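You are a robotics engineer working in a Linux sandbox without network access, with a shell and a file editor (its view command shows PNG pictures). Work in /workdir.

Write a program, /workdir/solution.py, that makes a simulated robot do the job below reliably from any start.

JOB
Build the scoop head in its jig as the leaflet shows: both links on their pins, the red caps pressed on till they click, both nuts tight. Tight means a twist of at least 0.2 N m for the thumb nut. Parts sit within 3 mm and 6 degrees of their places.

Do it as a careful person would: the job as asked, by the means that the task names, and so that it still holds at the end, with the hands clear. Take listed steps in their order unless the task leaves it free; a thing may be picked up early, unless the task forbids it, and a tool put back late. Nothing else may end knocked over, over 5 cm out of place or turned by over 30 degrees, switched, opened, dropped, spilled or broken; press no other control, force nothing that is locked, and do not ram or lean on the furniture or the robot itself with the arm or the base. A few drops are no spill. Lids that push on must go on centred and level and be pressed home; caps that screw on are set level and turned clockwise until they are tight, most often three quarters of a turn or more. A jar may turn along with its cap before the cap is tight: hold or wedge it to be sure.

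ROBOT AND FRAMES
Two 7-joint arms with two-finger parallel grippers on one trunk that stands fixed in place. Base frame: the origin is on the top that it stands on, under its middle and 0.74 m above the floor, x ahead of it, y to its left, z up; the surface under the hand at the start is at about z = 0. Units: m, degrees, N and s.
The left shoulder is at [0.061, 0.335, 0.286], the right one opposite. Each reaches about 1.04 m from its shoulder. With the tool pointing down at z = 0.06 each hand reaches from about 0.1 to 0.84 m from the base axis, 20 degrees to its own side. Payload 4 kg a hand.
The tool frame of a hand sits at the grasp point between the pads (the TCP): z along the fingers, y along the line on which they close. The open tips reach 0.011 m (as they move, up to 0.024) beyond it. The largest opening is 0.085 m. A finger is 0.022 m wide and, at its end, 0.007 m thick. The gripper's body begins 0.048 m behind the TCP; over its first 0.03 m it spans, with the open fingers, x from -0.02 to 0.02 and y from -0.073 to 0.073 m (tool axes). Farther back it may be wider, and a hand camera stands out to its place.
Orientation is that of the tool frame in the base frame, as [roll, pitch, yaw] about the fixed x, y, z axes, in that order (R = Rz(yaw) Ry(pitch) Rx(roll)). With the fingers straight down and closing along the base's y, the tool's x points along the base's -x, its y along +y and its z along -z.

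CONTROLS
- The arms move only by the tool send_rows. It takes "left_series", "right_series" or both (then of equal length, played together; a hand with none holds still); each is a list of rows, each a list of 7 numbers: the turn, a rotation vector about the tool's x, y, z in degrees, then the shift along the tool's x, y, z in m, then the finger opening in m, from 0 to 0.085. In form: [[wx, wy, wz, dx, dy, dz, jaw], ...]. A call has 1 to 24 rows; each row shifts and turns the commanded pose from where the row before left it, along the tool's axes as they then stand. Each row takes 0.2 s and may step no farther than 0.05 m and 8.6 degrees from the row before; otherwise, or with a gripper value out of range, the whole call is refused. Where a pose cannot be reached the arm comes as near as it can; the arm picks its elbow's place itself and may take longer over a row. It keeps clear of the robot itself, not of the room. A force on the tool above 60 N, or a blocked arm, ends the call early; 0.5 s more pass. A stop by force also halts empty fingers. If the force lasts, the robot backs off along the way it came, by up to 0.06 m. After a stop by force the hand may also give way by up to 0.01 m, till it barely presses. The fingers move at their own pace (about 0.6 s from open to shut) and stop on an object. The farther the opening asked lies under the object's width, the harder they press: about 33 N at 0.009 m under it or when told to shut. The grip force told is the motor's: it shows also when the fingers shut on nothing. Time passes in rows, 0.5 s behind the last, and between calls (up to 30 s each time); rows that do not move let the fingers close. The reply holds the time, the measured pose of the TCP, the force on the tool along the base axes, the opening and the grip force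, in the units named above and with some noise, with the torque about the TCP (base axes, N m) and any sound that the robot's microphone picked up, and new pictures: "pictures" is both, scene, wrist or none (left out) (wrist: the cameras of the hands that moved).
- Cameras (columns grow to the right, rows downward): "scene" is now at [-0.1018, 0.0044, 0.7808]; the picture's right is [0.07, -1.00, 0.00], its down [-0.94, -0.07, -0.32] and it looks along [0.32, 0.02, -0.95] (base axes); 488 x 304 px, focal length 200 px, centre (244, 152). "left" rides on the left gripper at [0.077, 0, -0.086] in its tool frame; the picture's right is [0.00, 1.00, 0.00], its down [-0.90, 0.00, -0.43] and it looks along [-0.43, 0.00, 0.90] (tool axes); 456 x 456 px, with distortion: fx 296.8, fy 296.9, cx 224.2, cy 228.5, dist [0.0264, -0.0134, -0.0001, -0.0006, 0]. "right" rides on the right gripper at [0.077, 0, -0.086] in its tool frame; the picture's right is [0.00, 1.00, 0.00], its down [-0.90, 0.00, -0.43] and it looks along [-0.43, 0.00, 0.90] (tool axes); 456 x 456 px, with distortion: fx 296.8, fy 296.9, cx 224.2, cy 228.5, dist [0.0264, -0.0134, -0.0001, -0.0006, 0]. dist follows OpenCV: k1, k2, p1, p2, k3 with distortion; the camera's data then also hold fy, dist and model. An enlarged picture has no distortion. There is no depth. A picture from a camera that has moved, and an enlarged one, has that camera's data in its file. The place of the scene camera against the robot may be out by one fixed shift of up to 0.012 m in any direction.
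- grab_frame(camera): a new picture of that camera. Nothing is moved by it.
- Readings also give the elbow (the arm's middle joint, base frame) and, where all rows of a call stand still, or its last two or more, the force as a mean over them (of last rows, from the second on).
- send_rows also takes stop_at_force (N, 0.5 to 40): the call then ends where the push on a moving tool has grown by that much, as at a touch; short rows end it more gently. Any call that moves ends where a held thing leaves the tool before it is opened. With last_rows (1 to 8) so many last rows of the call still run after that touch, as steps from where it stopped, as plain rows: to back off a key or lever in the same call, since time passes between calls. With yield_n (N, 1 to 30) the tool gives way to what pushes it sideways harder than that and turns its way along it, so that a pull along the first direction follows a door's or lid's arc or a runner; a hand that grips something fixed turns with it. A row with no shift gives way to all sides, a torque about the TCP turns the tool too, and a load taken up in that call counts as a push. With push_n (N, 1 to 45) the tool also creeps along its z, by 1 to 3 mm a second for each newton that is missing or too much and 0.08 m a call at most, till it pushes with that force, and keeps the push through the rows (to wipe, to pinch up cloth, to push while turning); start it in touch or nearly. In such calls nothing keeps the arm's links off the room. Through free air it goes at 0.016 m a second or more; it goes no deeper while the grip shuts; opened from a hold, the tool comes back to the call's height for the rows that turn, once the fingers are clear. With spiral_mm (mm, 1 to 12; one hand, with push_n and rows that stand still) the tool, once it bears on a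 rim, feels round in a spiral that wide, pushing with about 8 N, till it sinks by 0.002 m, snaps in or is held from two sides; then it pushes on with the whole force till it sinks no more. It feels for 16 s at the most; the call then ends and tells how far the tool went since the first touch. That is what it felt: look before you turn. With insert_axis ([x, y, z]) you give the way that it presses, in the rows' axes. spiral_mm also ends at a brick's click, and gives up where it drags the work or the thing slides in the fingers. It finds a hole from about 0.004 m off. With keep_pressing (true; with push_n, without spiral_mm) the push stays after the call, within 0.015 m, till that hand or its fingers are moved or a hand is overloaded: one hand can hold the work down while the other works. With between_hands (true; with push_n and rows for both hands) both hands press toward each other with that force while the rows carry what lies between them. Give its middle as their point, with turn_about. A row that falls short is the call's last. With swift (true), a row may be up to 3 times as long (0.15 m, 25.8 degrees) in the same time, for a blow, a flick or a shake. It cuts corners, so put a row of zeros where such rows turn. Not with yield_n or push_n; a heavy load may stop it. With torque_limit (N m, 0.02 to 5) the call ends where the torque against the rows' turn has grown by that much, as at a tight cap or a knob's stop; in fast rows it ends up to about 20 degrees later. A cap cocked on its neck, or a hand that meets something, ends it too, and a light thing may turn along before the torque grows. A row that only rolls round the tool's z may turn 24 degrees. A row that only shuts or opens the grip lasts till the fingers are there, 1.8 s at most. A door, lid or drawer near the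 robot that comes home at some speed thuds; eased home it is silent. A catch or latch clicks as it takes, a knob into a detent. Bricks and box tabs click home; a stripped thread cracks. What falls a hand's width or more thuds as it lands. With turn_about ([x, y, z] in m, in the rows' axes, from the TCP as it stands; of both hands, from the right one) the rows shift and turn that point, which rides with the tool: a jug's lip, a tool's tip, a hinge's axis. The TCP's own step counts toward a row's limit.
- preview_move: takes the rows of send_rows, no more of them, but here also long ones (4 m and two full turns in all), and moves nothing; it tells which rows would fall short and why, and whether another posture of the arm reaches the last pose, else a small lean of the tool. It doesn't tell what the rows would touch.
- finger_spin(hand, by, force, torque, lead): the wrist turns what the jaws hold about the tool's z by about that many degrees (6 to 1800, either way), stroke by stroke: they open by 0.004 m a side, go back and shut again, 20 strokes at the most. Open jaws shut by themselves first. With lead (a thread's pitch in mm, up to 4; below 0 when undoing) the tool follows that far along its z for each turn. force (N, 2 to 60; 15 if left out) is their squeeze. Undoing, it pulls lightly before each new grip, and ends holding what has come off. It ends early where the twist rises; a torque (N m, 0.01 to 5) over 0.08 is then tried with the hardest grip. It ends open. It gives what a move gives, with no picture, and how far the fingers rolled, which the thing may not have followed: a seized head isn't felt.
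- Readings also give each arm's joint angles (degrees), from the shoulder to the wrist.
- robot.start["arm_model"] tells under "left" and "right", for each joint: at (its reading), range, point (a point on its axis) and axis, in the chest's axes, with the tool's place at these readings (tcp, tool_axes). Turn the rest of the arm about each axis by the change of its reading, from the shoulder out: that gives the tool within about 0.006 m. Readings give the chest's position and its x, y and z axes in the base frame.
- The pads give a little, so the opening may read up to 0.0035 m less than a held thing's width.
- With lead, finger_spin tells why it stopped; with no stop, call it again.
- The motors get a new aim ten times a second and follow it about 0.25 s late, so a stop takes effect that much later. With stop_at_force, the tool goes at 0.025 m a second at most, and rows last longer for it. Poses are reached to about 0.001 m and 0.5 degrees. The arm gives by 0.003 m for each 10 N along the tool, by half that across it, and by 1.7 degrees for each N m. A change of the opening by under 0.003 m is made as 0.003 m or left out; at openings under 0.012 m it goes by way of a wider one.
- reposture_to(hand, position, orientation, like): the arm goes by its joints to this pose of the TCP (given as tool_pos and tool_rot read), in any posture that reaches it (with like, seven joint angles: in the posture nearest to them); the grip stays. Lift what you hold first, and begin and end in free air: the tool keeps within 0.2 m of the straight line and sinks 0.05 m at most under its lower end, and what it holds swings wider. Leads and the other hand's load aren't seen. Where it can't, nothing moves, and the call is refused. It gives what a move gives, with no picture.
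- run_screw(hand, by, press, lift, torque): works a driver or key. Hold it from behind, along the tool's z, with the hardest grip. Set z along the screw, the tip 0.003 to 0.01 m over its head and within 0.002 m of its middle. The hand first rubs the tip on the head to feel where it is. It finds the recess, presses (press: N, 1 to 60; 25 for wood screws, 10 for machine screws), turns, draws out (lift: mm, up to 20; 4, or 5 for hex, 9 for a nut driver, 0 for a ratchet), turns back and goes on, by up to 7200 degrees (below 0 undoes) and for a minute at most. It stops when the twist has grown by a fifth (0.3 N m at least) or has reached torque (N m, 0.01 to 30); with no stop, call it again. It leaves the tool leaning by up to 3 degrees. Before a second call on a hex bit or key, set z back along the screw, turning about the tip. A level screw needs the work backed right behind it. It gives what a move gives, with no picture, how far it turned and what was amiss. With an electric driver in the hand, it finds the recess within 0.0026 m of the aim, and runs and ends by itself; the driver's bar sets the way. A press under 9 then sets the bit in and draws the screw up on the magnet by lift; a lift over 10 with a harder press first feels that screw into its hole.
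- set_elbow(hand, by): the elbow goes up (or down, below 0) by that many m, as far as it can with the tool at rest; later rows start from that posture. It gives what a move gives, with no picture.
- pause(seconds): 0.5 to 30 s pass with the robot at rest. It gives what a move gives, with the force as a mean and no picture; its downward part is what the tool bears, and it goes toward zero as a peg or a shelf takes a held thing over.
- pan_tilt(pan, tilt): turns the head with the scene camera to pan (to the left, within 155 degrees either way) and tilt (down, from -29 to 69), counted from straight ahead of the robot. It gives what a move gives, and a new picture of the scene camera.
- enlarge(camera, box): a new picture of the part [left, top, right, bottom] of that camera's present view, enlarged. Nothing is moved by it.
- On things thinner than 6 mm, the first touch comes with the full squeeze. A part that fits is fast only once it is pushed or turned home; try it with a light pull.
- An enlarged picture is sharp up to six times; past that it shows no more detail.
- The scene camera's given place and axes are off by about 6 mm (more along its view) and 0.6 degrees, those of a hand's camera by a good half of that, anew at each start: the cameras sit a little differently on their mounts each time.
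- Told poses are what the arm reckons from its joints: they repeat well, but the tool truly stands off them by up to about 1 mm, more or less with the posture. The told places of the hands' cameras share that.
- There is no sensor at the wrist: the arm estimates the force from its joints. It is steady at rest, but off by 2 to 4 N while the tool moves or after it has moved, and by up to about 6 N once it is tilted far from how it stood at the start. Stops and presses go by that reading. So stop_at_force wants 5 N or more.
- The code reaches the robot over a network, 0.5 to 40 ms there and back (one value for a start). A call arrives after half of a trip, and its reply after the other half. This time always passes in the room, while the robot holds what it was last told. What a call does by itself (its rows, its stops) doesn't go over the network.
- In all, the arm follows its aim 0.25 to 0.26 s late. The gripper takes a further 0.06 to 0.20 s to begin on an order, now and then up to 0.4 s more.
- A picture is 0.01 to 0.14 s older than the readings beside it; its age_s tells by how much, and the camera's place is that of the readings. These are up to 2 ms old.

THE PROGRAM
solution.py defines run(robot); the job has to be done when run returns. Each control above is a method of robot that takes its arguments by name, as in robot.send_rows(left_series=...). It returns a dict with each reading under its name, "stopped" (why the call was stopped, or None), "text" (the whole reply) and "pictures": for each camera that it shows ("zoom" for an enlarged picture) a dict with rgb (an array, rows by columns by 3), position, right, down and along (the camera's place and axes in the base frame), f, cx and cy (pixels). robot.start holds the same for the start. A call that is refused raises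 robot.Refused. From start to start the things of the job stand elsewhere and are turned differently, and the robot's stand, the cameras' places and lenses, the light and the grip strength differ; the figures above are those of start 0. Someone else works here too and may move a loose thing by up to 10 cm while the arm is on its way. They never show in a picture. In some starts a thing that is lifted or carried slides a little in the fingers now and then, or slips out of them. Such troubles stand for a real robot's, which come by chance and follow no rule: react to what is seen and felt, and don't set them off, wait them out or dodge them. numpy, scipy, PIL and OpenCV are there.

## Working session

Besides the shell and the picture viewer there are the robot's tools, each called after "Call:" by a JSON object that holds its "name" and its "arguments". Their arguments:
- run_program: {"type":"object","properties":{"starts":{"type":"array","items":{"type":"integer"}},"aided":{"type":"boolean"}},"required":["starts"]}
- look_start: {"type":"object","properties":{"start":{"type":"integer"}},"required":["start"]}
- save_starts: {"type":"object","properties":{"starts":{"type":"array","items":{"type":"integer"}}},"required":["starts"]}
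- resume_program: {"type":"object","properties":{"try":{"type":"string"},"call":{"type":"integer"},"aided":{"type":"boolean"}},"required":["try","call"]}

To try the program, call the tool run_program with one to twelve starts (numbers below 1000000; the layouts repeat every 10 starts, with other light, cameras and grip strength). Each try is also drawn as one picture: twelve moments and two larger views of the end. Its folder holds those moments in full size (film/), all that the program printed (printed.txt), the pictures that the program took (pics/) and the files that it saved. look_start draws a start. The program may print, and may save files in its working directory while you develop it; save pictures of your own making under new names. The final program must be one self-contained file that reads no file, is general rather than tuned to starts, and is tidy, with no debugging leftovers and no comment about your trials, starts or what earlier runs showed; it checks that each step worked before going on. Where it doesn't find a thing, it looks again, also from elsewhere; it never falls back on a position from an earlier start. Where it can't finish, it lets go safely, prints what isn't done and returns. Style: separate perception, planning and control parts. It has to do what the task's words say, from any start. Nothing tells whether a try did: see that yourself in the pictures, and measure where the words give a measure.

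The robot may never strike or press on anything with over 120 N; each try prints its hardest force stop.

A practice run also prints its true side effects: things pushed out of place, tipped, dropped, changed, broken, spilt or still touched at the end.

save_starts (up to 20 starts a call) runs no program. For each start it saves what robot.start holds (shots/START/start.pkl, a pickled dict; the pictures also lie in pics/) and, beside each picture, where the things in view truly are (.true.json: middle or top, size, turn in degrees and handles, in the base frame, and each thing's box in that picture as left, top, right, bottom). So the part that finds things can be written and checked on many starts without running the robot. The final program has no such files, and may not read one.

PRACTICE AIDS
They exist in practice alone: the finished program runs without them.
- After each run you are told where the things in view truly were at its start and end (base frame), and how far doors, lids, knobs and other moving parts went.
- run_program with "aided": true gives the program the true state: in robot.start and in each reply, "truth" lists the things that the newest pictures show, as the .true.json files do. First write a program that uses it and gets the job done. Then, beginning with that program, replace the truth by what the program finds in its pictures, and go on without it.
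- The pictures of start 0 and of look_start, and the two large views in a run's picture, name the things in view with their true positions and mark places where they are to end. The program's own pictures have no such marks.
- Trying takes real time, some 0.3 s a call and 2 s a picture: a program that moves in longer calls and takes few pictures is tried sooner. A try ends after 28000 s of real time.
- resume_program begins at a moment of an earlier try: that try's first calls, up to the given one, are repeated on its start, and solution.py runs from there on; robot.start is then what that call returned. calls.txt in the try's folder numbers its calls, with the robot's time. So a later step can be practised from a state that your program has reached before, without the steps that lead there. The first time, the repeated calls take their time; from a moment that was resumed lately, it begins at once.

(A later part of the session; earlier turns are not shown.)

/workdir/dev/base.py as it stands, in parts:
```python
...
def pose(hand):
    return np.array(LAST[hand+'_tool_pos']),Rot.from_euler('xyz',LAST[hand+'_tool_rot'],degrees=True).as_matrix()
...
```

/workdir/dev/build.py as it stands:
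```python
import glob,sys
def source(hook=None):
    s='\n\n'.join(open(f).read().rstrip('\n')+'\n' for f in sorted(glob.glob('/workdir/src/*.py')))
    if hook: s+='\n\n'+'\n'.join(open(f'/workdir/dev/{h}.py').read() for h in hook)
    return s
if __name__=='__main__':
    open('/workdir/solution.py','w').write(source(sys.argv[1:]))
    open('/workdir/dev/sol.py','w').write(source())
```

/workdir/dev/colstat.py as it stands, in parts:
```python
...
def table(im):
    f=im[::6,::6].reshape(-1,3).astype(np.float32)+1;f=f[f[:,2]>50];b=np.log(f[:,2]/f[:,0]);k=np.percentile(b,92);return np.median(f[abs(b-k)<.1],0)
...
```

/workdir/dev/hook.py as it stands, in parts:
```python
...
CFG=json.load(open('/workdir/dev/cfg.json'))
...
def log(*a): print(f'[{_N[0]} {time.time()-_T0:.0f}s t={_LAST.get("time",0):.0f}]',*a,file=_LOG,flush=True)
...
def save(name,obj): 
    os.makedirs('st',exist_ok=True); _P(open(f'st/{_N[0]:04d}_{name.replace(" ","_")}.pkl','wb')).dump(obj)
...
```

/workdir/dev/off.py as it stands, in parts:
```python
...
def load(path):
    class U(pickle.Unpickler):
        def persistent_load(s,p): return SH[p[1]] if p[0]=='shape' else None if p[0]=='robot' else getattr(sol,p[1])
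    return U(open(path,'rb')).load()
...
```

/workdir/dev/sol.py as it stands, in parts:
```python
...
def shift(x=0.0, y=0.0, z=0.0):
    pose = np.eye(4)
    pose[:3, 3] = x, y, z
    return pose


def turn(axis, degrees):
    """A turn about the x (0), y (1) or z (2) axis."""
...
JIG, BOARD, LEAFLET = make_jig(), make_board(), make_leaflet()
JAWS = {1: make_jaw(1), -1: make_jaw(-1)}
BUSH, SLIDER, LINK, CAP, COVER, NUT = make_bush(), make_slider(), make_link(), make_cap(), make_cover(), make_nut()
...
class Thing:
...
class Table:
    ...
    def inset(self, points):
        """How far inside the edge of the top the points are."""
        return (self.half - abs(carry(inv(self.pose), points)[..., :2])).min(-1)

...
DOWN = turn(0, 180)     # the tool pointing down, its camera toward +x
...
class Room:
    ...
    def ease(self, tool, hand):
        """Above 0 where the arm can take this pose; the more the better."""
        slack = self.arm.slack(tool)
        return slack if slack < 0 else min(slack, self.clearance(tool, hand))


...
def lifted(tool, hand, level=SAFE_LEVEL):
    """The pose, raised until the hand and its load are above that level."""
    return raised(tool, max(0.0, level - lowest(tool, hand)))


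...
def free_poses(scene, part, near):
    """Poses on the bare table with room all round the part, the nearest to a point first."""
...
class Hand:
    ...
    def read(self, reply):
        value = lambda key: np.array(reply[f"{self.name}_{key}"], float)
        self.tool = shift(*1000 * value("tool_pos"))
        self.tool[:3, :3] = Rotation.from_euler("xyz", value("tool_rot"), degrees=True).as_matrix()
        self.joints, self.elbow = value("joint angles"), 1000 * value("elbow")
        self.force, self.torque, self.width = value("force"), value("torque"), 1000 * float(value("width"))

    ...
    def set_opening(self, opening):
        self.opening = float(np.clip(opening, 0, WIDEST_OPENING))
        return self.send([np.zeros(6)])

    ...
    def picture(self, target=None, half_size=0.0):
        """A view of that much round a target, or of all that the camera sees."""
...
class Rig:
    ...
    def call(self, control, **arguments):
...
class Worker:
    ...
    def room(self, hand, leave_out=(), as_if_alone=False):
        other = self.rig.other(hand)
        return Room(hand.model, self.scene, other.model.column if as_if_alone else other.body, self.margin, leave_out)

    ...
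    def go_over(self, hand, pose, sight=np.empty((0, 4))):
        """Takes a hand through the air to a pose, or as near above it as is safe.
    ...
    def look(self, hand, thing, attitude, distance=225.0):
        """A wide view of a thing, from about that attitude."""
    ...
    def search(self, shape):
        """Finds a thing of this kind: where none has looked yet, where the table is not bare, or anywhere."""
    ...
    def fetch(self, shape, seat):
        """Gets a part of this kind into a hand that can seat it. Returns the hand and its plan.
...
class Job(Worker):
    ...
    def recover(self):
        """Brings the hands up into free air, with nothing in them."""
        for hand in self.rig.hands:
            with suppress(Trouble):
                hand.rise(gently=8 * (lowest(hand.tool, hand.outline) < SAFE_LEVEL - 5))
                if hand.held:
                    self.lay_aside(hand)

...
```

```bash
cd /workdir; cat dev/hook.py 2>/dev/null | head -170; cat dev/cfg.py; cat dev/ed.py; cat dev/lg.sh
```

```text
# ---------------- dev hook ----------------
import pickle, os, time, traceback, json, io, functools
np.set_printoptions(precision=2,suppress=True,linewidth=220,legacy='1.25')
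CFG=json.load(open('/workdir/dev/cfg.json'))
_G=globals(); _T0=time.time(); _LOG=open('log.txt','w'); _N=[0]; _LAST={}; _SHOTS=[]
def log(*a): print(f'[{_N[0]} {time.time()-_T0:.0f}s t={_LAST.get("time",0):.0f}]',*a,file=_LOG,flush=True)
class Proxy:
    def __init__(s,r): s.__dict__['r']=r
    def __getattr__(s,n):
        f=getattr(s.r,n)
        if n in('start','Refused'): return f
        def g(**k):
            _N[0]+=1
            try: r=f(**k)
            except Exception as e:
                log('  REFUSED',n,e); raise
            if 'time' in r: _LAST.update(r)
            if n not in('enlarge',):
                h='left' if 'left_series' in k or k.get('hand')=='left' else 'right'
                o={a:b for a,b in k.items() if a not in('left_series','right_series','hand','position','orientation','like')}
                rows=k.get(h+'_series')
                extra=[l for l in r['text'].split('\n') if l.strip() and not l.startswith(('time','left_','right_','chest','head pan'))]
                log('  .',n,h[0],len(rows) if rows else '',o or '',np.array(r[h+'_tool_pos'])*1000,np.array(r[h+'_tool_rot']),'w',round(r[h+'_width']*1000,1),'F',np.array(r[h+'_force']),'|',' '.join(extra)[:400])
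            return r
        return g
_SH={s.name:s for s in [JIG,BOARD,LEAFLET,*PARTS_LIST]}
class _P(pickle.Pickler):
    def persistent_id(s,o):
        if isinstance(o,Shape): return ('shape',o.name)
        if isinstance(o,Proxy): return ('robot','')
        if isinstance(o,type) and _G.get(o.__name__) is o and o.__module__==Job.__module__: return ('cls',o.__name__)
def _load(path,robot):
    class U(pickle.Unpickler):
        def persistent_load(s,p): return _SH[p[1]] if p[0]=='shape' else robot if p[0]=='robot' else _G[p[1]]
    return U(open(path,'rb')).load()
def save(name,obj): 
    os.makedirs('st',exist_ok=True); _P(open(f'st/{_N[0]:04d}_{name.replace(" ","_")}.pkl','wb')).dump(obj)
def desc(p): return f'({p[0,3]:.1f},{p[1,3]:.1f},{p[2,3]:.1f} yaw {yaw_of(p):.1f} lean {lean_of(p):.1f})'
def overlay(v,things,name):
    k=1.5 if len(v.rgb)<600 else 1
    im=cv2.resize(v.rgb,None,fx=k,fy=k,interpolation=cv2.INTER_CUBIC);im=(255*(im/255.)**.7).astype(np.uint8)
    for t in things:
        eye=carry(inv(t.pose),v.eye);e=t.shape.edges_from(eye);e=e[~t.shape.solids.grown(-.15).hide(eye,e[:,:3])]
        P=carry(t.pose,e[:,:3]);P=P[~balls_hide(v.robot_balls,v.eye,P)]
        for u in v.project(P):
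            if abs(u).max()<4000: cv2.circle(im,(int(((u[0]+.5)*k-.5)*16),int(((u[1]+.5)*k-.5)*16)),16,(255,0,255),-1,cv2.LINE_AA,4)
    os.makedirs('ov',exist_ok=True); cv2.imwrite(f'ov/{v.n:04d}_{name.replace(" ","_")}.png',im[...,::-1])
_vinit=View.__init__
def _vi(s,*a):
    _vinit(s,*a); s.n=_N[0]
    if CFG.get('views',1): save('view',dict(s.__dict__))
View.__init__=_vi
_fit=fit_edges; _QUIET=[0]
def fit_edges(views,shape,guess,prior,reach,others=Solids()):
    f=_fit(views,shape,guess,prior,reach,others)
    if not _QUIET[0]:
        log('    fit',shape.name,[v.n for v in views],desc(f.pose),'d',to_step(inv(guess)@f.pose),'sup',round(f.support,2))
        for v in views[-1:]: overlay(v,[Thing(shape,f.pose)],shape.name)
        if CFG.get('views',1): save('fit_'+shape.name,([v.n for v in views],shape,guess,prior,reach,others.pieces,f.pose))
    return f
_upd=Scene.update
def _u(s,v):
    _QUIET[0]+=1; t=time.time(); _upd(s,v); _QUIET[0]-=1
    log('  update',round(time.time()-t,1),'s','; '.join(f'{t.shape.name} {t.centre[0]:.0f},{t.centre[1]:.0f},{t.pose[2,3]:.0f}' for t in s.loose)); overlay(v,s.loose+s.assembly(),'scene')
Scene.update=_u
def trace(cls,name,show=lambda r:''):
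    f=getattr(cls,name)
    @functools.wraps(f)
    def g(s,*a,**k):
        t=time.time(); log(name,*[getattr(x,'name',None) or (desc(x) if isinstance(x,np.ndarray) and x.shape==(4,4) else '') for x in a])
        try: r=f(s,*a,**k)
        except (Trouble,GiveUp) as e:
            if not getattr(e,'logged',0): log('  !!',type(e).__name__,e); e.logged=1
            raise
        x=show(r)
        if x: log(f'  {name} ->',x,f'{time.time()-t:.1f}s')
        return r
    setattr(cls,name,g)
def dplan(r):
    h,p=r; return f'{h.name} {p.part.shape.name} at {desc(p.part.pose)} grasp {desc(p.grasp)} open {p.opening} merit {p.merit:.0f} direct {p.direct} goal {desc(p.goal)}'
for n in CFG.get('trace',[]):
    if hasattr(Job,n): trace(Job,n,dplan if n=='choose' else lambda r:str(r) if isinstance(r,(bool,float,np.floating)) else '')
_cal=calibrate
def calibrate(m,s):
    r=_cal(m,s); log('  calib',*([to_step(inv(m)@r[0]),desc(r[1]),[to_step(inv(r[1])@t@r[0]@inv(t@m)@f.pose) for t,f in s]] if r else ['FAILED'])); return r
def quiet(name,show):
    f=_G[name]
    def g(*a,**k):
        _QUIET[0]+=1
        try: r=f(*a,**k)
        finally: _QUIET[0]-=1
        if not _QUIET[0]:
            views,shape,guess=show(*a)
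            log('    '+name,shape.name,[v.n for v in views],desc(r.pose),'d',to_step(inv(guess)@r.pose),'sup',round(r.support,2)); overlay(views[0],[Thing(shape,r.pose)],shape.name)
            if CFG.get('views',1): save(name+'_'+shape.name,([v.n for v in views],shape,guess,r.pose))
        return r
    _G[name]=g
quiet('fit_loose',lambda vs,p,o:(vs,p.shape,p.pose))
quiet('fit_held',lambda v,h,t:([v],h.shape,t@h.pose))
quiet('best_fit',lambda vs,sh,gs,*a:(vs,sh,gs[0]))
_do=Job.do
class Halt(BaseException): pass
def _d(s,step):
    save('job_'+step.name,s); log('=== STEP',step.name)
    if step.name==CFG.get('stop'): raise Halt
    try: return _do(s,step)
    except (Trouble,GiveUp) as e:
        if not getattr(e,'logged',0): log('  !!',type(e).__name__,e)
        raise
    except Exception:
        log('  !! CRASH',traceback.format_exc()); raise
Job.do=_d
_fin=Job.put_in
def _f(s,hand,step,seat):
    save('held_'+step.name,(s,hand,step.name,seat))
    if step.name==CFG.get('hold'): raise Halt
    return _fin(s,hand,step,seat)
Job.put_in=_f
_tidy=Hand.tidy_posture
def _t(s,room):
    p=s.model.posture(s.tool)
    if 0: log('    drift',np.round(s.joints-p),'q',np.round(s.joints),'elbow',round(math.dist(s.elbow,s.model.frames(p)[0])))
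    return _tidy(s,room)
Hand.tidy_posture=_t
def run(robot):
    robot=Proxy(robot)
    try:
        if CFG.get('resume'):
            _N[0]=int(os.path.basename(CFG['resume'])[:4]); job=_load(CFG['resume'],robot)
            if isinstance(job,tuple):
                job,hand,name,seat=job; step=[x for x in leaflet_steps() if x.name==name][0]
                _G.update(hand=hand,step=step,seat=seat)
                if not CFG.get('exec'):
                    try: job.put_in(hand,step,seat)
                    except Trouble: job.recover()
        else: job=Job(robot)
        if CFG.get('exec'): exec(open(CFG['exec']).read(),{**_G,'job':job,'robot':robot})
        else: job.run()
    except Halt: print('halt')
    except Exception:
        log(traceback.format_exc()); print(traceback.format_exc()[-500:])
    print('calls',_N[0],'real',round(time.time()-_T0),'sim',_LAST.get('time'))
import json,sys,subprocess
c=dict(trace='calibrate search look_at_part look_at_load choose pick put_down aim slide_on insert make_way lay_aside press seen_in_place stand_back'.split())
for a in sys.argv[1:]:
    k,v=a.split('=');c[k]=int(v) if v.isdigit() else v
json.dump(c,open('/workdir/dev/cfg.json','w'))
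subprocess.run(['python3','/workdir/dev/build.py','hook'])
def sub(f,a,b):
    f='/workdir/src/'+[x for x in __import__('os').listdir('/workdir/src') if x.startswith(f)][0]
    s=open(f).read(); assert s.count(a)==1,(f,a,s.count(a)); open(f,'w').write(s.replace(a,b))
def cut(f,a,b,new):
    f='/workdir/src/'+[x for x in __import__('os').listdir('/workdir/src') if x.startswith(f)][0]
    s=open(f).read(); assert s.count(a)==1,(f,a,s.count(a)); i=s.index(a); j=s.index(b,i+1) if b else len(s); open(f,'w').write(s[:i]+new+s[j:])
#!/bin/bash
# lg.sh RUN [from] [to] : log without joint hints
f=$(ls -d /workdir/runs/$1* | head -1)/log.txt
sed -e 's/\(left\|right\) joints allow a turn about the tool.s z of: \[[^]]*\]//; s/ \+/ /g; s/send_rows/sr/; s/stop_at_force/saf/; s/| *$//' $f | awk -v a=${2:-0} -v b=${3:-99999} '{ if (match($0,/^\[[0-9]+/)) n=substr($0,2,RLENGTH-1)+0; if (n>=a && n<=b) print }' | cut -c1-${W:-260}
```

```bash
cd /workdir; cat dev/x1.py; ls shots/3 shots/3/pics; python3 -c "
import json
d=json.load(open('shots/3/pics/000_scene.true.json'))
print(type(d)); 
for t in (d if isinstance(d,list) else d.get('things',d))[:30]: print(t)
" | cut -c1-260; cat dev/build.py; df -h /workdir | tail -1; du -sh runs
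```

```text
r=job.rig.rest(); log('T',hand.torque,hand.joints)
hand.set_opening(34)
r=job.rig.rest(); log('T',hand.torque,hand.joints)
hand.picture(hand.tool[:3,3]+(0,0,-20),22)
r=hand.set_opening(0); log('T',hand.torque,r['left_gripper_force'])
for i in range(8):
    hand.send([np.array([0,0,0,0,0,0.5 if i<4 else 2.0])]); log('T',hand.torque,yaw_of(hand.tool))
hand.picture(hand.tool[:3,3]+(0,0,-20),22)
for i in range(4):
    hand.send([np.array([0,0,0,0,0,8.0])]); log('T',hand.torque,yaw_of(hand.tool))
hand.picture(hand.tool[:3,3]+(0,0,-20),22)
hand.set_opening(34)
hand.picture(hand.tool[:3,3]+(0,0,-20),22)
for t in (0.45,0.7,1.2):
    r=job.rig.call('finger_spin',hand=hand.name,by=200,force=15,torque=t,lead=1.0)
    log('T',hand.torque)
hand.rise(gently=16)
shots/3:
pics
start.pkl

shots/3/pics:
000_left.json
000_left.png
000_left.true.json
000_right.json
000_right.png
000_right.true.json
000_scene.json
000_scene.png
000_scene.true.json
<class 'dict'>
{'name': 'scoop jaw', 'centre': [0.269, -0.201, 0.029], 'size': [0.046, 0.101, 0.058], 'yaw': 71.0, 'tilt': 0, 'foot_top_z': [0.0, 0.058], 'box': [229, 125, 241, 149]}
{'name': 'link', 'centre': [0.069, -0.224, 0.019], 'size': [0.084, 0.013, 0.008], 'yaw': 4.0, 'tilt': 0, 'foot_top_z': [0.015, 0.023], 'box': [257, 163, 270, 180]}
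{'name': 'scoop jaw', 'centre': [0.571, -0.206, 0.029], 'size': [0.046, 0.101, 0.058], 'yaw': 73.0, 'tilt': 0, 'foot_top_z': [0.0, 0.058], 'box': [202, 78, 213, 100]}
{'name': 'bush', 'centre': [0.913, -0.175, 0.01], 'size': [0.012, 0.011, 0.019], 'yaw': 119.0, 'tilt': 0, 'foot_top_z': [0.0, 0.019]}
{'name': 'link', 'centre': [0.8, -0.159, 0.019], 'size': [0.084, 0.013, 0.008], 'yaw': 3.0, 'tilt': 0, 'foot_top_z': [0.015, 0.023], 'box': [177, 58, 185, 69]}
{'name': 'slider', 'centre': [0.053, 0.182, 0.009], 'size': [0.038, 0.12, 0.018], 'yaw': -110.0, 'tilt': 0, 'foot_top_z': [0.0, 0.018], 'box': [170, 210, 181, 245]}
{'name': 'cover plate', 'centre': [0.554, 0.072, 0.004], 'size': [0.046, 0.148, 0.008], 'yaw': -82.0, 'tilt': 0, 'foot_top_z': [0.0, 0.008], 'box': [146, 104, 169, 131]}
{'name': 'pin cap', 'centre': [0.749, 0.018, 0.007], 'size': [0.014, 0.014, 0.014], 'yaw': -41.0, 'tilt': 0, 'foot_top_z': [0.0, 0.015]}
{'name': 'thumb nut', 'centre': [0.662, 0.051, 0.009], 'size': [0.027, 0.027, 0.018], 'yaw': 161.0, 'tilt': 0, 'foot_top_z': [0.0, 0.018]}
{'name': 'scoop leaflet', 'centre': [0.436, 0.238, 0.133], 'size': [0.42, 0.193, 0.265], 'yaw': -1.0, 'tilt': 0, 'foot_top_z': [0.0, 0.265], 'box': [56, 82, 168, 207]}
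{'name': 'parts board', 'centre': [0.797, -0.102, 0.009], 'size': [0.13, 0.17, 0.017], 'yaw': 3.0, 'tilt': 0, 'foot_top_z': [0.0, 0.017], 'box': [152, 56, 192, 85]}
import glob,sys
def source(hook=None):
    s='\n\n'.join(open(f).read().rstrip('\n')+'\n' for f in sorted(glob.glob('/workdir/src/*.py')))
    if hook: s+='\n\n'+'\n'.join(open(f'/workdir/dev/{h}.py').read() for h in hook)
    return s
if __name__=='__main__':
    open('/workdir/solution.py','w').write(source(sys.argv[1:]))
    open('/workdir/dev/sol.py','w').write(source())
/dev/vda        252G  6.0G   76G   8% /
4.5G	runs
```

```bash
cd /workdir; cat > dev/x1.py <<'EOF'
import random
rng=np.random.default_rng(int(abs(robot.start['left_tool_pos'][0])*1e4))
NAMES={'left jaw':'scoop jaw','right jaw':'scoop jaw','slider':'slider','link':'link','cover':'cover plate','bush':'bush','cap':'pin cap','nut':'thumb nut'}
def truth_near(hand,shape,p):
    out=[]
    for cam in (hand.name,'scene'):
        r=robot.grab_frame(camera=cam)
        tr=r['truth']
        if isinstance(tr,dict): tr=[t for k in tr.values() if isinstance(k,list) for t in k]
        out+=[t for t in tr if t['name']==NAMES[shape.name]]
    return min(out,key=lambda t:math.dist(np.array(t['centre'][:2])*1000,p[:2]),default=None)
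job.search(JIG)
for shape,onjig in CFG['list'] if 0 else [(JAWS[1],0),(JAWS[-1],rng.random()<.5),(SLIDER,rng.random()<.5),(LINK,rng.random()<.5),(NUT,1),(COVER,rng.random()<.5),(CAP,1),(BUSH,1),(NUT,0)]:
    try:
        log('=== STEP drop',shape.name,onjig)
        hand,plan=job.fetch(shape,shift(-40,0,80))
        load=hand.load
        place=(job.scene.jig.pose@shift(rng.uniform(-130,60),rng.uniform(-30,30)))[:3,3] if onjig else next(itertools.islice(free_poses(job.scene,load,job.scene.jig.centre+(0,0,0)),40,None))[:3,3]
        for _ in range(30):
            att=turn(2,rng.uniform(0,360))@turn(1,rng.uniform(-60,60))@turn(0,rng.uniform(-60,60))@DOWN
            goal=shift(*place[:2],130)@att
            goal=lifted(goal,hand.outline,125)
            if job.room(hand,as_if_alone=True).ease(goal,hand.outline)>5:
                try: job.go_over(hand,goal); break
                except Trouble as e:
                    if not hand.held: break
        p=hand.tool[:3,3].copy()
        hand.set_opening(70); hand.held=None; job.rig.call('pause',seconds=1.5)
        th=Thing(shape,shift(*p[:2]))
        job.look(hand,th,hand.tool,300)
        t=truth_near(hand,shape,p); log('truth',t)
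        if t is None: continue
        c=np.array(t['centre'])*1000
        th=Thing(shape,shift(*c-shape.centre)); ns=[]; att=hand.tool
        for side in (0,70,-70,140):
            try:
                w=job.look(hand,th,turn(2,side)@att); v=hand.picture(c,shape.radius+14); ns.append((w.n,v.n))
            except Trouble: pass
        save('drop',(shape,t,ns,job.scene.jig.pose,[(x.shape,x.pose) for x in job.scene.loose]))
        job.scene.decoys.append(th)
    except (Trouble,GiveUp) as e:
        log('!!',e); job.recover()
EOF
python3 dev/cfg.py exec=/workdir/dev/x1.py
```

```text
(no output)
```

Call:
{"name": "run_program", "arguments": {"starts": [10,13,15,16,18], "aided": true}}

```text
start 10: the program ran to its end; ended at 54 s after 52 calls; force stops 0; side effects: none; picture: runs/026_start10/film.png
truly, at the start (base frame, m): scoop jaw middle [0.278, 0.311, 0.029], turned -98.0 degrees; bush middle [0.201, 0.362, 0.01], turned 47.0 degrees; scoop jaw middle [0.003, -0.108, 0.029], turned -117.0 degrees; link middle [0.212, -0.262, 0.019], turned -94.0 degrees; slider middle [0.367, 0.056, 0.009], turned -160.0 degrees; cover plate middle [0.258, -0.123, 0.004], turned -117.0 degrees; pin cap middle [0.336, 0.169, 0.007], turned -156.0 degrees; thumb nut middle [0.394, 0.396, 0.009], turned -18.0 degrees; pin cap middle [0.236, -0.092, 0.015], turned 13.0 degrees; thumb nut middle [0.413, -0.381, 0.009], turned -111.0 degrees; scoop leaflet middle [0.559, 0.092, 0.133], turned -94.0 degrees; parts board middle [0.181, 0.483, 0.009], turned -70.0 degrees; parts board middle [0.269, -0.265, 0.009], turned -94.0 degrees
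truly, at the end (base frame, m): scoop jaw middle [0.278, 0.311, 0.029], turned -98.0 degrees; scoop jaw middle [0.103, -0.231, 0.023], turned -43.0 degrees; bush middle [0.167, -0.252, 0.006], turned -166.0 degrees; link middle [0.212, -0.262, 0.019], turned -94.0 degrees; slider middle [0.367, 0.056, 0.009], turned -160.0 degrees; cover plate middle [0.258, -0.123, 0.004], turned -117.0 degrees; thumb nut middle [0.394, 0.396, 0.009], turned -18.0 degrees; pin cap middle [0.236, -0.092, 0.015], turned 13.0 degrees; thumb nut middle [0.413, -0.381, 0.009], turned -111.0 degrees; parts board middle [0.269, -0.265, 0.009], turned -94.0 degrees; safety goggles middle [0.592, -0.365, 0.037], turned -105.0 degrees
          ~~~~^^^^^^^^^^^^^^^^^^^^^^^^^^^^^^^^^^^^^^^^^^^^^^^^^^^^^^^^^
  File "<string>", line 31, in <module>
  File "<string>", line 7, in truth_near
  File "solution.py", line 2375, in g
    log('  .',n,h[0],len(rows) if rows else '',o or '',np.array(r[h+'_tool_pos'])*1000,np.array(r[h+'_tool_rot']),'w',round(r[h+'_width']*1000,1),'F',np.array(r[h+'_force']),'|',' '.join(extra)[:400])
                                                                ~^^^^^^^^^^^^^^^
KeyError: 'right_tool_pos'

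calls 52 real 76 sim 54.3

start 13: the program ran to its end; ended at 68 s after 54 calls; force stops 0; side effects: none; picture: runs/026_start13/film.png
truly, at the start (base frame, m): scoop jaw middle [0.269, -0.201, 0.029], turned 71.0 degrees; link middle [0.069, -0.224, 0.019], turned 4.0 degrees; scoop jaw middle [0.571, -0.206, 0.029], turned 73.0 degrees; bush middle [0.913, -0.175, 0.01], turned 119.0 degrees; link middle [0.8, -0.159, 0.019], turned 3.0 degrees; slider middle [0.053, 0.182, 0.009], turned -110.0 degrees; cover plate middle [0.554, 0.072, 0.004], turned -82.0 degrees; thumb nut middle [0.147, -0.186, 0.013], turned -91.0 degrees; pin cap middle [0.749, 0.018, 0.007], turned -41.0 degrees; thumb nut middle [0.662, 0.051, 0.009], turned 161.0 degrees; scoop leaflet middle [0.436, 0.238, 0.133], turned -1.0 degrees
truly, at the end (base frame, m): scoop jaw middle [0.269, -0.201, 0.029], turned 71.0 degrees; bush middle [0.241, 0.055, 0.01], turned 123.0 degrees; link middle [0.069, -0.224, 0.019], turned 4.0 degrees; scoop jaw middle [0.388, -0.312, 0.023], turned -118.0 degrees; bush middle [0.913, -0.175, 0.01], turned 119.0 degrees; link middle [0.8, -0.159, 0.019], turned 3.0 degrees; slider middle [0.053, 0.182, 0.009], turned -110.0 degrees; cover plate middle [0.554, 0.072, 0.004], turned -82.0 degrees; thumb nut middle [0.147, -0.186, 0.013], turned -91.0 degrees; pin cap middle [0.749, 0.018, 0.007], turned -41.0 degrees; thumb nut middle [0.662, 0.051, 0.009], turned 161.0 degrees; scoop leaflet middle [0.436, 0.238, 0.133], turned -1.0 degrees; parts board middle [0.797, -0.102, 0.009], turned 3.0 degrees
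          ~~~~^^^^^^^^^^^^^^^^^^^^^^^^^^^^^^^^^^^^^^^^^^^^^^^^^^^^^^^^^
  File "<string>", line 31, in <module>
  File "<string>", line 7, in truth_near
  File "solution.py", line 2375, in g
    log('  .',n,h[0],len(rows) if rows else '',o or '',np.array(r[h+'_tool_pos'])*1000,np.array(r[h+'_tool_rot']),'w',round(r[h+'_width']*1000,1),'F',np.array(r[h+'_force']),'|',' '.join(extra)[:400])
                                                                ~^^^^^^^^^^^^^^^
KeyError: 'right_tool_pos'

calls 54 real 101 sim 68.4

start 15: the program ran to its end; ended at 147 s after 99 calls; force stops 0; side effects: sh jaw1 on the floor; picture: runs/026_start15/film.png
truly, at the start (base frame, m): scoop jaw middle [0.126, 0.122, 0.029], turned -114.0 degrees; link middle [0.309, 0.21, 0.019], turned -110.0 degrees; scoop jaw middle [0.067, -0.501, 0.029], turned -55.0 degrees; link middle [0.215, -0.624, 0.019], turned -84.0 degrees; slider middle [0.324, 0.009, 0.009], turned -36.0 degrees; cover plate middle [0.257, -0.409, 0.004], turned -107.0 degrees; thumb nut middle [0.391, 0.142, 0.017], turned 73.0 degrees; pin cap middle [0.35, -0.335, 0.007], turned -122.0 degrees; scoop leaflet middle [0.528, -0.14, 0.133], turned -98.0 degrees; safety goggles middle [0.592, -0.665, 0.037], turned -105.0 degrees; parts board middle [0.272, -0.617, 0.009], turned -84.0 degrees
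truly, at the end (base frame, m): scoop jaw middle [0.126, 0.122, 0.029], turned -114.0 degrees; link middle [0.309, 0.21, 0.019], turned -110.0 degrees; scoop jaw middle [-0.869, -0.483, -0.717], turned -7.0 degrees; bush middle [0.131, -0.359, 0.01], turned -46.0 degrees; link middle [0.215, -0.624, 0.019], turned -84.0 degrees; slider middle [0.324, 0.009, 0.009], turned -36.0 degrees; cover plate middle [0.257, -0.409, 0.004], turned -107.0 degrees; thumb nut middle [0.391, 0.142, 0.017], turned 73.0 degrees; pin cap middle [0.35, -0.335, 0.007], turned -122.0 degrees; thumb nut middle [0.28, -0.615, 0.017], turned -169.0 degrees; parts board middle [0.272, -0.617, 0.009], turned -84.0 degrees
          ~~~~^^^^^^^^^^^^^^^^^^^^^^^^^^^^^^^^^^^^^^^^^^^^^^^^^^^^^^^^^
  File "<string>", line 31, in <module>
  File "<string>", line 7, in truth_near
  File "solution.py", line 2375, in g
    log('  .',n,h[0],len(rows) if rows else '',o or '',np.array(r[h+'_tool_pos'])*1000,np.array(r[h+'_tool_rot']),'w',round(r[h+'_width']*1000,1),'F',np.array(r[h+'_force']),'|',' '.join(extra)[:400])
                                                                ~^^^^^^^^^^^^^^^
KeyError: 'right_tool_pos'

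calls 99 real 194 sim 147.1

start 16: the program ran to its end; ended at 63 s after 53 calls; force stops 0; side effects: none; picture: runs/026_start16/film.png
truly, at the start (base frame, m): scoop jaw middle [0.193, -0.293, 0.029], turned -15.0 degrees; link middle [0.09, 0.097, 0.019], turned -42.0 degrees; scoop jaw middle [0.337, -0.377, 0.029], turned 138.0 degrees; bush middle [0.439, -0.309, 0.01], turned -180.0 degrees; link middle [0.52, -0.532, 0.019], turned -75.0 degrees; slider middle [0.096, -0.098, 0.009], turned -3.0 degrees; cover plate middle [0.481, -0.352, 0.004], turned -41.0 degrees; thumb nut middle [0.174, 0.031, 0.009], turned -98.0 degrees; pin cap middle [0.665, -0.251, 0.007], turned -30.0 degrees; thumb nut middle [0.503, -0.342, 0.017], turned 32.0 degrees; scoop leaflet middle [0.553, -0.012, 0.133], turned -34.0 degrees; parts board middle [0.575, -0.517, 0.009], turned -75.0 degrees
truly, at the end (base frame, m): scoop jaw middle [0.193, -0.293, 0.029], turned -15.0 degrees; bush middle [0.197, -0.012, 0.01], turned 155.0 degrees; link middle [0.09, 0.097, 0.019], turned -42.0 degrees; scoop jaw middle [0.13, -0.072, 0.03], turned -1.0 degrees; bush middle [0.439, -0.309, 0.01], turned -180.0 degrees; link middle [0.52, -0.532, 0.019], turned -75.0 degrees; slider middle [0.095, -0.094, 0.009], turned -1.0 degrees; cover plate middle [0.481, -0.352, 0.004], turned -41.0 degrees; pin cap middle [0.148, -0.015, 0.007], turned -60.0 degrees; thumb nut middle [0.174, 0.031, 0.009], turned -98.0 degrees; pin cap middle [0.665, -0.251, 0.007], turned -30.0 degrees; thumb nut middle [0.503, -0.342, 0.017], turned 32.0 degrees; scoop leaflet middle [0.553, -0.012, 0.133], turned -34.0 degrees; parts board middle [0.128, 0.139, 0.009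], turned -42.0 degrees
          ~~~~^^^^^^^^^^^^^^^^^^^^^^^^^^^^^^^^^^^^^^^^^^^^^^^^^^^^^^^^^
  File "<string>", line 31, in <module>
  File "<string>", line 7, in truth_near
  File "solution.py", line 2375, in g
    log('  .',n,h[0],len(rows) if rows else '',o or '',np.array(r[h+'_tool_pos'])*1000,np.array(r[h+'_tool_rot']),'w',round(r[h+'_width']*1000,1),'F',np.array(r[h+'_force']),'|',' '.join(extra)[:400])
                                                                ~^^^^^^^^^^^^^^^
KeyError: 'right_tool_pos'

calls 53 real 96 sim 62.5

start 18: the program ran to its end; ended at 56 s after 55 calls; force stops 0; side effects: none; picture: runs/026_start18/film.png
truly, at the start (base frame, m): scoop jaw middle [0.04, -0.129, 0.029], turned 23.0 degrees; link middle [0.275, 0.292, 0.019], turned -62.0 degrees; scoop jaw middle [0.191, -0.275, 0.029], turned -100.0 degrees; bush middle [0.336, -0.301, 0.01], turned -4.0 degrees; slider middle [0.338, 0.115, 0.009], turned 80.0 degrees; cover plate middle [0.22, -0.358, 0.004], turned -87.0 degrees; thumb nut middle [0.13, 0.16, 0.009], turned -119.0 degrees; pin cap middle [0.325, -0.369, 0.007], turned -42.0 degrees; thumb nut middle [0.407, -0.204, 0.009], turned -8.0 degrees; scoop leaflet middle [0.549, -0.17, 0.133], turned -90.0 degrees; safety goggles middle [0.592, -0.565, 0.037], turned -105.0 degrees; parts board middle [0.325, 0.319, 0.009], turned -62.0 degrees; insulating tape middle [0.622, 0.345, 0.01], turned -90.0 degrees; parts board middle [0.16, -0.511, 0.009], turned -87.0 degrees
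truly, at the end (base frame, m): scoop jaw middle [0.04, -0.129, 0.029], turned 23.0 degrees; bush middle [0.128, 0.012, 0.01], turned 148.0 degrees; link middle [0.275, 0.292, 0.019], turned -62.0 degrees; scoop jaw middle [0.084, 0.16, 0.029], turned -114.0 degrees; bush middle [0.336, -0.301, 0.01], turned -4.0 degrees; link middle [0.103, -0.514, 0.019], turned -87.0 degrees; slider middle [0.338, 0.115, 0.009], turned 80.0 degrees; cover plate middle [0.22, -0.358, 0.004], turned -87.0 degrees; pin cap middle [0.248, 0.159, 0.007], turned 112.0 degrees; thumb nut middle [0.144, 0.169, 0.009], turned -116.0 degrees; pin cap middle [0.325, -0.369, 0.007], turned -42.0 degrees; thumb nut middle [0.407, -0.204, 0.009], turned -8.0 degrees; parts board middle [0.16, -0.511, 0.009], turned -87.0 degrees; parts board middle [0.325, 0.319, 0.009], turned -62.0 degrees; safety goggles middle [0.592, -0.565, 0.037], turned -105.0 degrees
          ~~~~^^^^^^^^^^^^^^^^^^^^^^^^^^^^^^^^^^^^^^^^^^^^^^^^^^^^^^^^^
  File "<string>", line 31, in <module>
  File "<string>", line 7, in truth_near
  File "solution.py", line 2375, in g
    log('  .',n,h[0],len(rows) if rows else '',o or '',np.array(r[h+'_tool_pos'])*1000,np.array(r[h+'_tool_rot']),'w',round(r[h+'_width']*1000,1),'F',np.array(r[h+'_force']),'|',' '.join(extra)[:400])
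                                                                ~^^^^^^^^^^^^^^^
KeyError: 'right_tool_pos'

calls 55 real 83 sim 56.0
```

```bash
cd /workdir; W=200 dev/lg.sh 026_start15 | tail -32 | head -24; sed -i "s/if n not in('enlarge',):/if n not in('enlarge','grab_frame'):/" dev/hook.py
```

```text
[81 169s t=128] fit_loose left jaw [81] (36.7,-143.5,0.4 yaw 29.7 lean 0.0) d [-0.17 -0.32 0.05 -0.02 0.03 0.19] sup 0.97
[81 169s t=128] choose (-40.0,0.0,80.0 yaw 0.0 lean 0.0) left
[81 170s t=128] choose -> left left jaw at (36.7,-143.5,0.4 yaw 29.7 lean 0.0) grasp (34.1,-145.0,53.2 yaw -150.3 lean 180.0) open 30.0 merit 34 direct True goal (227.4,-184.9,80.2 yaw -90.2 lean 0.0)
[81 170s t=128] pick left 
[82 171s t=130] . sr l 2 [ 33.6 -145.1 135.6] [ 179.7 0. -150.3] w 30.8 F [ 1.2 1.5 -1.8] 
[83 172s t=131] . sr l 3 [ 34.7 -144.4 90.8] [-179.7 -0.1 -150.3] w 30.8 F [ 0. 1.1 -1.9] 
[84 173s t=131] fit_loose left jaw [84] (37.1,-143.6,0.3 yaw 29.6 lean 0.0) d [ 0.32 -0.23 -0.09 0. -0. -0.06] sup 0.94
[84 173s t=131] fit_loose left jaw [84, 81] (36.7,-143.7,0.6 yaw 29.7 lean 0.0) d [-0.37 0.09 0.38 -0. 0.01 0.09] sup 0.93
[85 174s t=132] . sr l 1 [ 34.2 -145.3 92.2] [ 179.7 0.1 -150.3] w 30.8 F [-0.6 0.5 -1.8] 
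[86 174s t=132] . sr l 1 [ 34.2 -145.2 92. ] [-179.7 -0.2 -150.3] w 30.8 F [-1.1 0.2 -1. ] 
[87 176s t=133] . sr l 1 [ 34.3 -145.1 92.3] [ 179.7 0.1 -150.3] w 30.8 F [-0.8 0.9 -2.4] 
[88 176s t=134] . sr l 1 [ 34.2 -145.1 92. ] [-179.7 -0.2 -150.3] w 30.8 F [-1.4 1.8 -2.1] 
[89 178s t=136] . sr l 8 {'saf': 8} [ 34.1 -146. 54.1] [-179.7 -0.2 -150.3] w 30.8 F [-1.1 1. -0.2] 
[90 180s t=137] . sr l 1 [ 34.2 -145.9 54.1] [-179.7 -0.1 -150.3] w 18.1 F [-1.1 1.1 0.1] 
[91 181s t=138] . sr l 2 [ 34.4 -145.4 61.6] [-179.7 -0.2 -150.3] w 18.1 F [-0.2 -0.3 -3.1] 
[92 182s t=139] . sr l 1 [ 33.4 -146.3 62.7] [-179.7 -0.2 -150.3] w 18.1 F [-0.6 -0.4 -3.2] 
[93 184s t=140] . sr l 6 [ 34.3 -146. 165.9] [-179.8 0.2 -150.3] w 18.1 F [ 0.3 1.5 -2.4] 
[94 188s t=143] . sr l 8 [ 4.2 -204.2 215.9] [-165.9 -31.6 -119.3] w 18.1 F [-1.8 3. -1.8] 
[95 190s t=144] . sr l 1 [ 4.1 -204.2 215.9] [-165.9 -31.6 -119.3] w 70.5 F [-2.3 2.7 -1. ] | heard: thud, thud
[96 191s t=146] . pause r {'seconds': 1.5} [ 129.5 -722.8 340. ] [-179.6 -0.1 -79.7] w 26.0 F [-1. -0.9 -0.8] 
[97 192s t=147] . sr l 3 [ 84.2 -133.4 224.3] [-179.7 -20.5 -120.4] w 70.5 F [-1.5 1.2 -1.3] 
[99 194s t=147] Traceback (most recent call last):
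 File "solution.py", line 2489, in run
 if CFG.get('exec'): exec(open(CFG['exec']).read(),{**_G,'job':job,'robot':robot})
```

```bash
cd /workdir; python3 - <<'EOF'
s=open('dev/x1.py').read()
s=s.replace("next(itertools.islice(free_poses(job.scene,load,job.scene.jig.centre+(0,0,0)),40,None))[:3,3]","next(itertools.islice((q for q in free_poses(job.scene,load,job.scene.jig.centre+(0,0,0)) if job.scene.table.inset(q[:3,3])>150),int(rng.integers(1,20)),None),shift(300,0))[:3,3]")
open('dev/x1.py','w').write(s)
EOF
python3 dev/cfg.py exec=/workdir/dev/x1.py
```

```text
(no output)
```

Call:
{"name": "run_program", "arguments": {"starts": [10,13,15,16,18], "aided": true}}

```text
start 10: the program ran to its end; ended at 441 s after 360 calls; force stops 0; side effects: none; picture: runs/027_start10/film.png
truly, at the start (base frame, m): scoop jaw middle [0.278, 0.311, 0.029], turned -98.0 degrees; bush middle [0.201, 0.362, 0.01], turned 47.0 degrees; scoop jaw middle [0.003, -0.108, 0.029], turned -117.0 degrees; link middle [0.212, -0.262, 0.019], turned -94.0 degrees; slider middle [0.367, 0.056, 0.009], turned -160.0 degrees; cover plate middle [0.258, -0.123, 0.004], turned -117.0 degrees; pin cap middle [0.336, 0.169, 0.007], turned -156.0 degrees; thumb nut middle [0.394, 0.396, 0.009], turned -18.0 degrees; pin cap middle [0.236, -0.092, 0.015], turned 13.0 degrees; thumb nut middle [0.413, -0.381, 0.009], turned -111.0 degrees; scoop leaflet middle [0.559, 0.092, 0.133], turned -94.0 degrees; parts board middle [0.181, 0.483, 0.009], turned -70.0 degrees; parts board middle [0.269, -0.265, 0.009], turned -94.0 degrees
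truly, at the end (base frame, m): scoop jaw middle [0.014, 0.215, 0.023], turned 61.0 degrees; bush middle [0.202, 0.363, 0.01], turned 44.0 degrees; link middle [0.127, 0.463, 0.019], turned -70.0 degrees; scoop jaw middle [0.087, 0.061, 0.023], turned 72.0 degrees; bush middle [0.183, 0.365, 0.006], turned 19.0 degrees; link middle [0.212, 0.047, 0.026], turned -42.0 degrees; slider middle [0.4, 0.102, 0.005], turned -108.0 degrees; cover plate middle [0.311, 0.097, 0.013], turned 180.0 degrees; pin cap middle [0.342, 0.17, 0.007], turned -166.0 degrees; thumb nut middle [0.044, -0.269, 0.013], turned 105.0 degrees; pin cap middle [0.125, -0.007, 0.007], turned -168.0 degrees; thumb nut middle [0.228, -0.081, 0.009], turned 136.0 degrees; parts board middle [0.181, 0.483, 0.009], turned -70.0 degrees; parts board middle [0.269, -0.265, 0.009], turned -94.0 degrees; scoop leaflet middle [0.559, 0.092, 0.133], turned -94.0 degrees; safety goggles middle [0.592, -0.365, 0.037], turned -105.0 degrees
calls 360 real 590 sim 441.0

start 13: the program ran to its end; ended at 473 s after 364 calls; force stops 0; side effects: sh nut0 on the floor; picture: runs/027_start13/film.png
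truly, at the start (base frame, m): scoop jaw middle [0.269, -0.201, 0.029], turned 71.0 degrees; link middle [0.069, -0.224, 0.019], turned 4.0 degrees; scoop jaw middle [0.571, -0.206, 0.029], turned 73.0 degrees; bush middle [0.913, -0.175, 0.01], turned 119.0 degrees; link middle [0.8, -0.159, 0.019], turned 3.0 degrees; slider middle [0.053, 0.182, 0.009], turned -110.0 degrees; cover plate middle [0.554, 0.072, 0.004], turned -82.0 degrees; thumb nut middle [0.147, -0.186, 0.013], turned -91.0 degrees; pin cap middle [0.749, 0.018, 0.007], turned -41.0 degrees; thumb nut middle [0.662, 0.051, 0.009], turned 161.0 degrees; scoop leaflet middle [0.436, 0.238, 0.133], turned -1.0 degrees
truly, at the end (base frame, m): scoop jaw middle [0.414, -0.284, 0.023], turned -52.0 degrees; bush middle [0.411, 0.088, 0.006], turned -15.0 degrees; link middle [0.276, -0.192, 0.007], turned -143.0 degrees; scoop jaw middle [0.53, -0.34, 0.023], turned -63.0 degrees; bush middle [0.913, -0.175, 0.01], turned 119.0 degrees; link middle [0.8, -0.159, 0.019], turned 3.0 degrees; slider middle [0.053, 0.182, 0.009], turned -110.0 degrees; cover plate middle [0.556, 0.078, 0.004], turned -83.0 degrees; pin cap middle [0.457, -0.274, 0.007], turned 88.0 degrees; pin cap middle [0.749, 0.018, 0.007], turned -41.0 degrees; thumb nut middle [0.662, 0.051, 0.009], turned 161.0 degrees; scoop leaflet middle [0.436, 0.238, 0.133], turned -1.0 degrees; parts board middle [0.066, -0.167, 0.009], turned 4.0 degrees
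calls 364 real 631 sim 472.5

start 15: the program ran to its end; ended at 613 s after 452 calls; force stops 0; side effects: none; picture: runs/027_start15/film.png
truly, at the start (base frame, m): scoop jaw middle [0.126, 0.122, 0.029], turned -114.0 degrees; link middle [0.309, 0.21, 0.019], turned -110.0 degrees; scoop jaw middle [0.067, -0.501, 0.029], turned -55.0 degrees; link middle [0.215, -0.624, 0.019], turned -84.0 degrees; slider middle [0.324, 0.009, 0.009], turned -36.0 degrees; cover plate middle [0.257, -0.409, 0.004], turned -107.0 degrees; thumb nut middle [0.391, 0.142, 0.017], turned 73.0 degrees; pin cap middle [0.35, -0.335, 0.007], turned -122.0 degrees; scoop leaflet middle [0.528, -0.14, 0.133], turned -98.0 degrees; safety goggles middle [0.592, -0.665, 0.037], turned -105.0 degrees; parts board middle [0.272, -0.617, 0.009], turned -84.0 degrees
truly, at the end (base frame, m): scoop jaw middle [0.112, -0.015, 0.029], turned -153.0 degrees; link middle [0.315, -0.162, 0.014], turned 174.0 degrees; scoop jaw middle [-0.004, -0.118, 0.029], turned 38.0 degrees; bush middle [0.414, -0.183, 0.01], turned -151.0 degrees; link middle [0.215, -0.624, 0.019], turned -84.0 degrees; slider middle [0.045, -0.24, 0.017], turned 179.0 degrees; cover plate middle [0.222, -0.315, 0.026], turned -179.0 degrees; thumb nut middle [-0.019, -0.076, 0.009], turned -55.0 degrees; pin cap middle [0.187, 0.055, 0.007], turned -26.0 degrees; thumb nut middle [0.28, -0.615, 0.017], turned -169.0 degrees; scoop leaflet middle [0.528, -0.14, 0.133], turned -98.0 degrees; parts board middle [0.362, 0.19, 0.009], turned -110.0 degrees; parts board middle [0.272, -0.617, 0.009], turned -84.0 degrees; insulating tape middle [0.622, 0.245, 0.01], turned -90.0 degrees
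calls 452 real 771 sim 612.9

start 16: the program ran to its end; ended at 566 s after 410 calls; force stops 0; side effects: none; picture: runs/027_start16/film.png
truly, at the start (base frame, m): scoop jaw middle [0.193, -0.293, 0.029], turned -15.0 degrees; link middle [0.09, 0.097, 0.019], turned -42.0 degrees; scoop jaw middle [0.337, -0.377, 0.029], turned 138.0 degrees; bush middle [0.439, -0.309, 0.01], turned -180.0 degrees; link middle [0.52, -0.532, 0.019], turned -75.0 degrees; slider middle [0.096, -0.098, 0.009], turned -3.0 degrees; cover plate middle [0.481, -0.352, 0.004], turned -41.0 degrees; thumb nut middle [0.174, 0.031, 0.009], turned -98.0 degrees; pin cap middle [0.665, -0.251, 0.007], turned -30.0 degrees; thumb nut middle [0.503, -0.342, 0.017], turned 32.0 degrees; scoop leaflet middle [0.553, -0.012, 0.133], turned -34.0 degrees; parts board middle [0.575, -0.517, 0.009], turned -75.0 degrees
truly, at the end (base frame, m): scoop jaw middle [0.395, -0.143, 0.029], turned -132.0 degrees; bush middle [0.197, -0.012, 0.01], turned 155.0 degrees; link middle [0.09, 0.097, 0.019], turned -42.0 degrees; scoop jaw middle [0.722, -0.263, 0.023], turned 110.0 degrees; bush middle [0.359, -0.032, 0.006], turned 126.0 degrees; link middle [0.382, -0.158, 0.018], turned -92.0 degrees; slider middle [-0.04, -0.094, 0.009], turned 101.0 degrees; cover plate middle [0.467, -0.34, 0.004], turned -42.0 degrees; pin cap middle [0.155, -0.043, 0.007], turned -61.0 degrees; thumb nut middle [0.353, -0.008, 0.013], turned -71.0 degrees; pin cap middle [0.188, -0.038, 0.007], turned -68.0 degrees; thumb nut middle [0.176, -0.486, 0.009], turned -20.0 degrees; insulating tape middle [0.267, 0.401, 0.01], turned -45.0 degrees; parts board middle [0.128,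 0.139, 0.009], turned -42.0 degrees; parts board middle [0.575, -0.517, 0.009], turned -75.0 degrees; scoop leaflet middle [0.553, -0.012, 0.133], turned -34.0 degrees
calls 410 real 727 sim 565.6

start 18: the program ran to its end; ended at 456 s after 358 calls; force stops 0; side effects: none; picture: runs/027_start18/film.png
truly, at the start (base frame, m): scoop jaw middle [0.04, -0.129, 0.029], turned 23.0 degrees; link middle [0.275, 0.292, 0.019], turned -62.0 degrees; scoop jaw middle [0.191, -0.275, 0.029], turned -100.0 degrees; bush middle [0.336, -0.301, 0.01], turned -4.0 degrees; slider middle [0.338, 0.115, 0.009], turned 80.0 degrees; cover plate middle [0.22, -0.358, 0.004], turned -87.0 degrees; thumb nut middle [0.13, 0.16, 0.009], turned -119.0 degrees; pin cap middle [0.325, -0.369, 0.007], turned -42.0 degrees; thumb nut middle [0.407, -0.204, 0.009], turned -8.0 degrees; scoop leaflet middle [0.549, -0.17, 0.133], turned -90.0 degrees; safety goggles middle [0.592, -0.565, 0.037], turned -105.0 degrees; parts board middle [0.325, 0.319, 0.009], turned -62.0 degrees; insulating tape middle [0.622, 0.345, 0.01], turned -90.0 degrees; parts board middle [0.16, -0.511, 0.009], turned -87.0 degrees
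truly, at the end (base frame, m): scoop jaw middle [0.42, -0.063, 0.021], turned -20.0 degrees; bush middle [0.128, 0.012, 0.01], turned 148.0 degrees; link middle [0.229, -0.162, 0.026], turned -29.0 degrees; scoop jaw middle [0.417, -0.169, 0.023], turned -136.0 degrees; bush middle [0.233, 0.117, 0.006], turned -55.0 degrees; slider middle [0.395, 0.062, 0.009], turned 158.0 degrees; cover plate middle [0.352, -0.053, 0.009], turned 7.0 degrees; pin cap middle [0.408, -0.033, 0.007], turned 8.0 degrees; thumb nut middle [0.195, 0.074, 0.009], turned -93.0 degrees; parts board middle [0.325, 0.319, 0.009], turned -62.0 degrees; insulating tape middle [0.622, 0.345, 0.01], turned -90.0 degrees; scoop leaflet middle [0.549, -0.17, 0.133], turned -90.0 degrees
calls 358 real 589 sim 455.8
```

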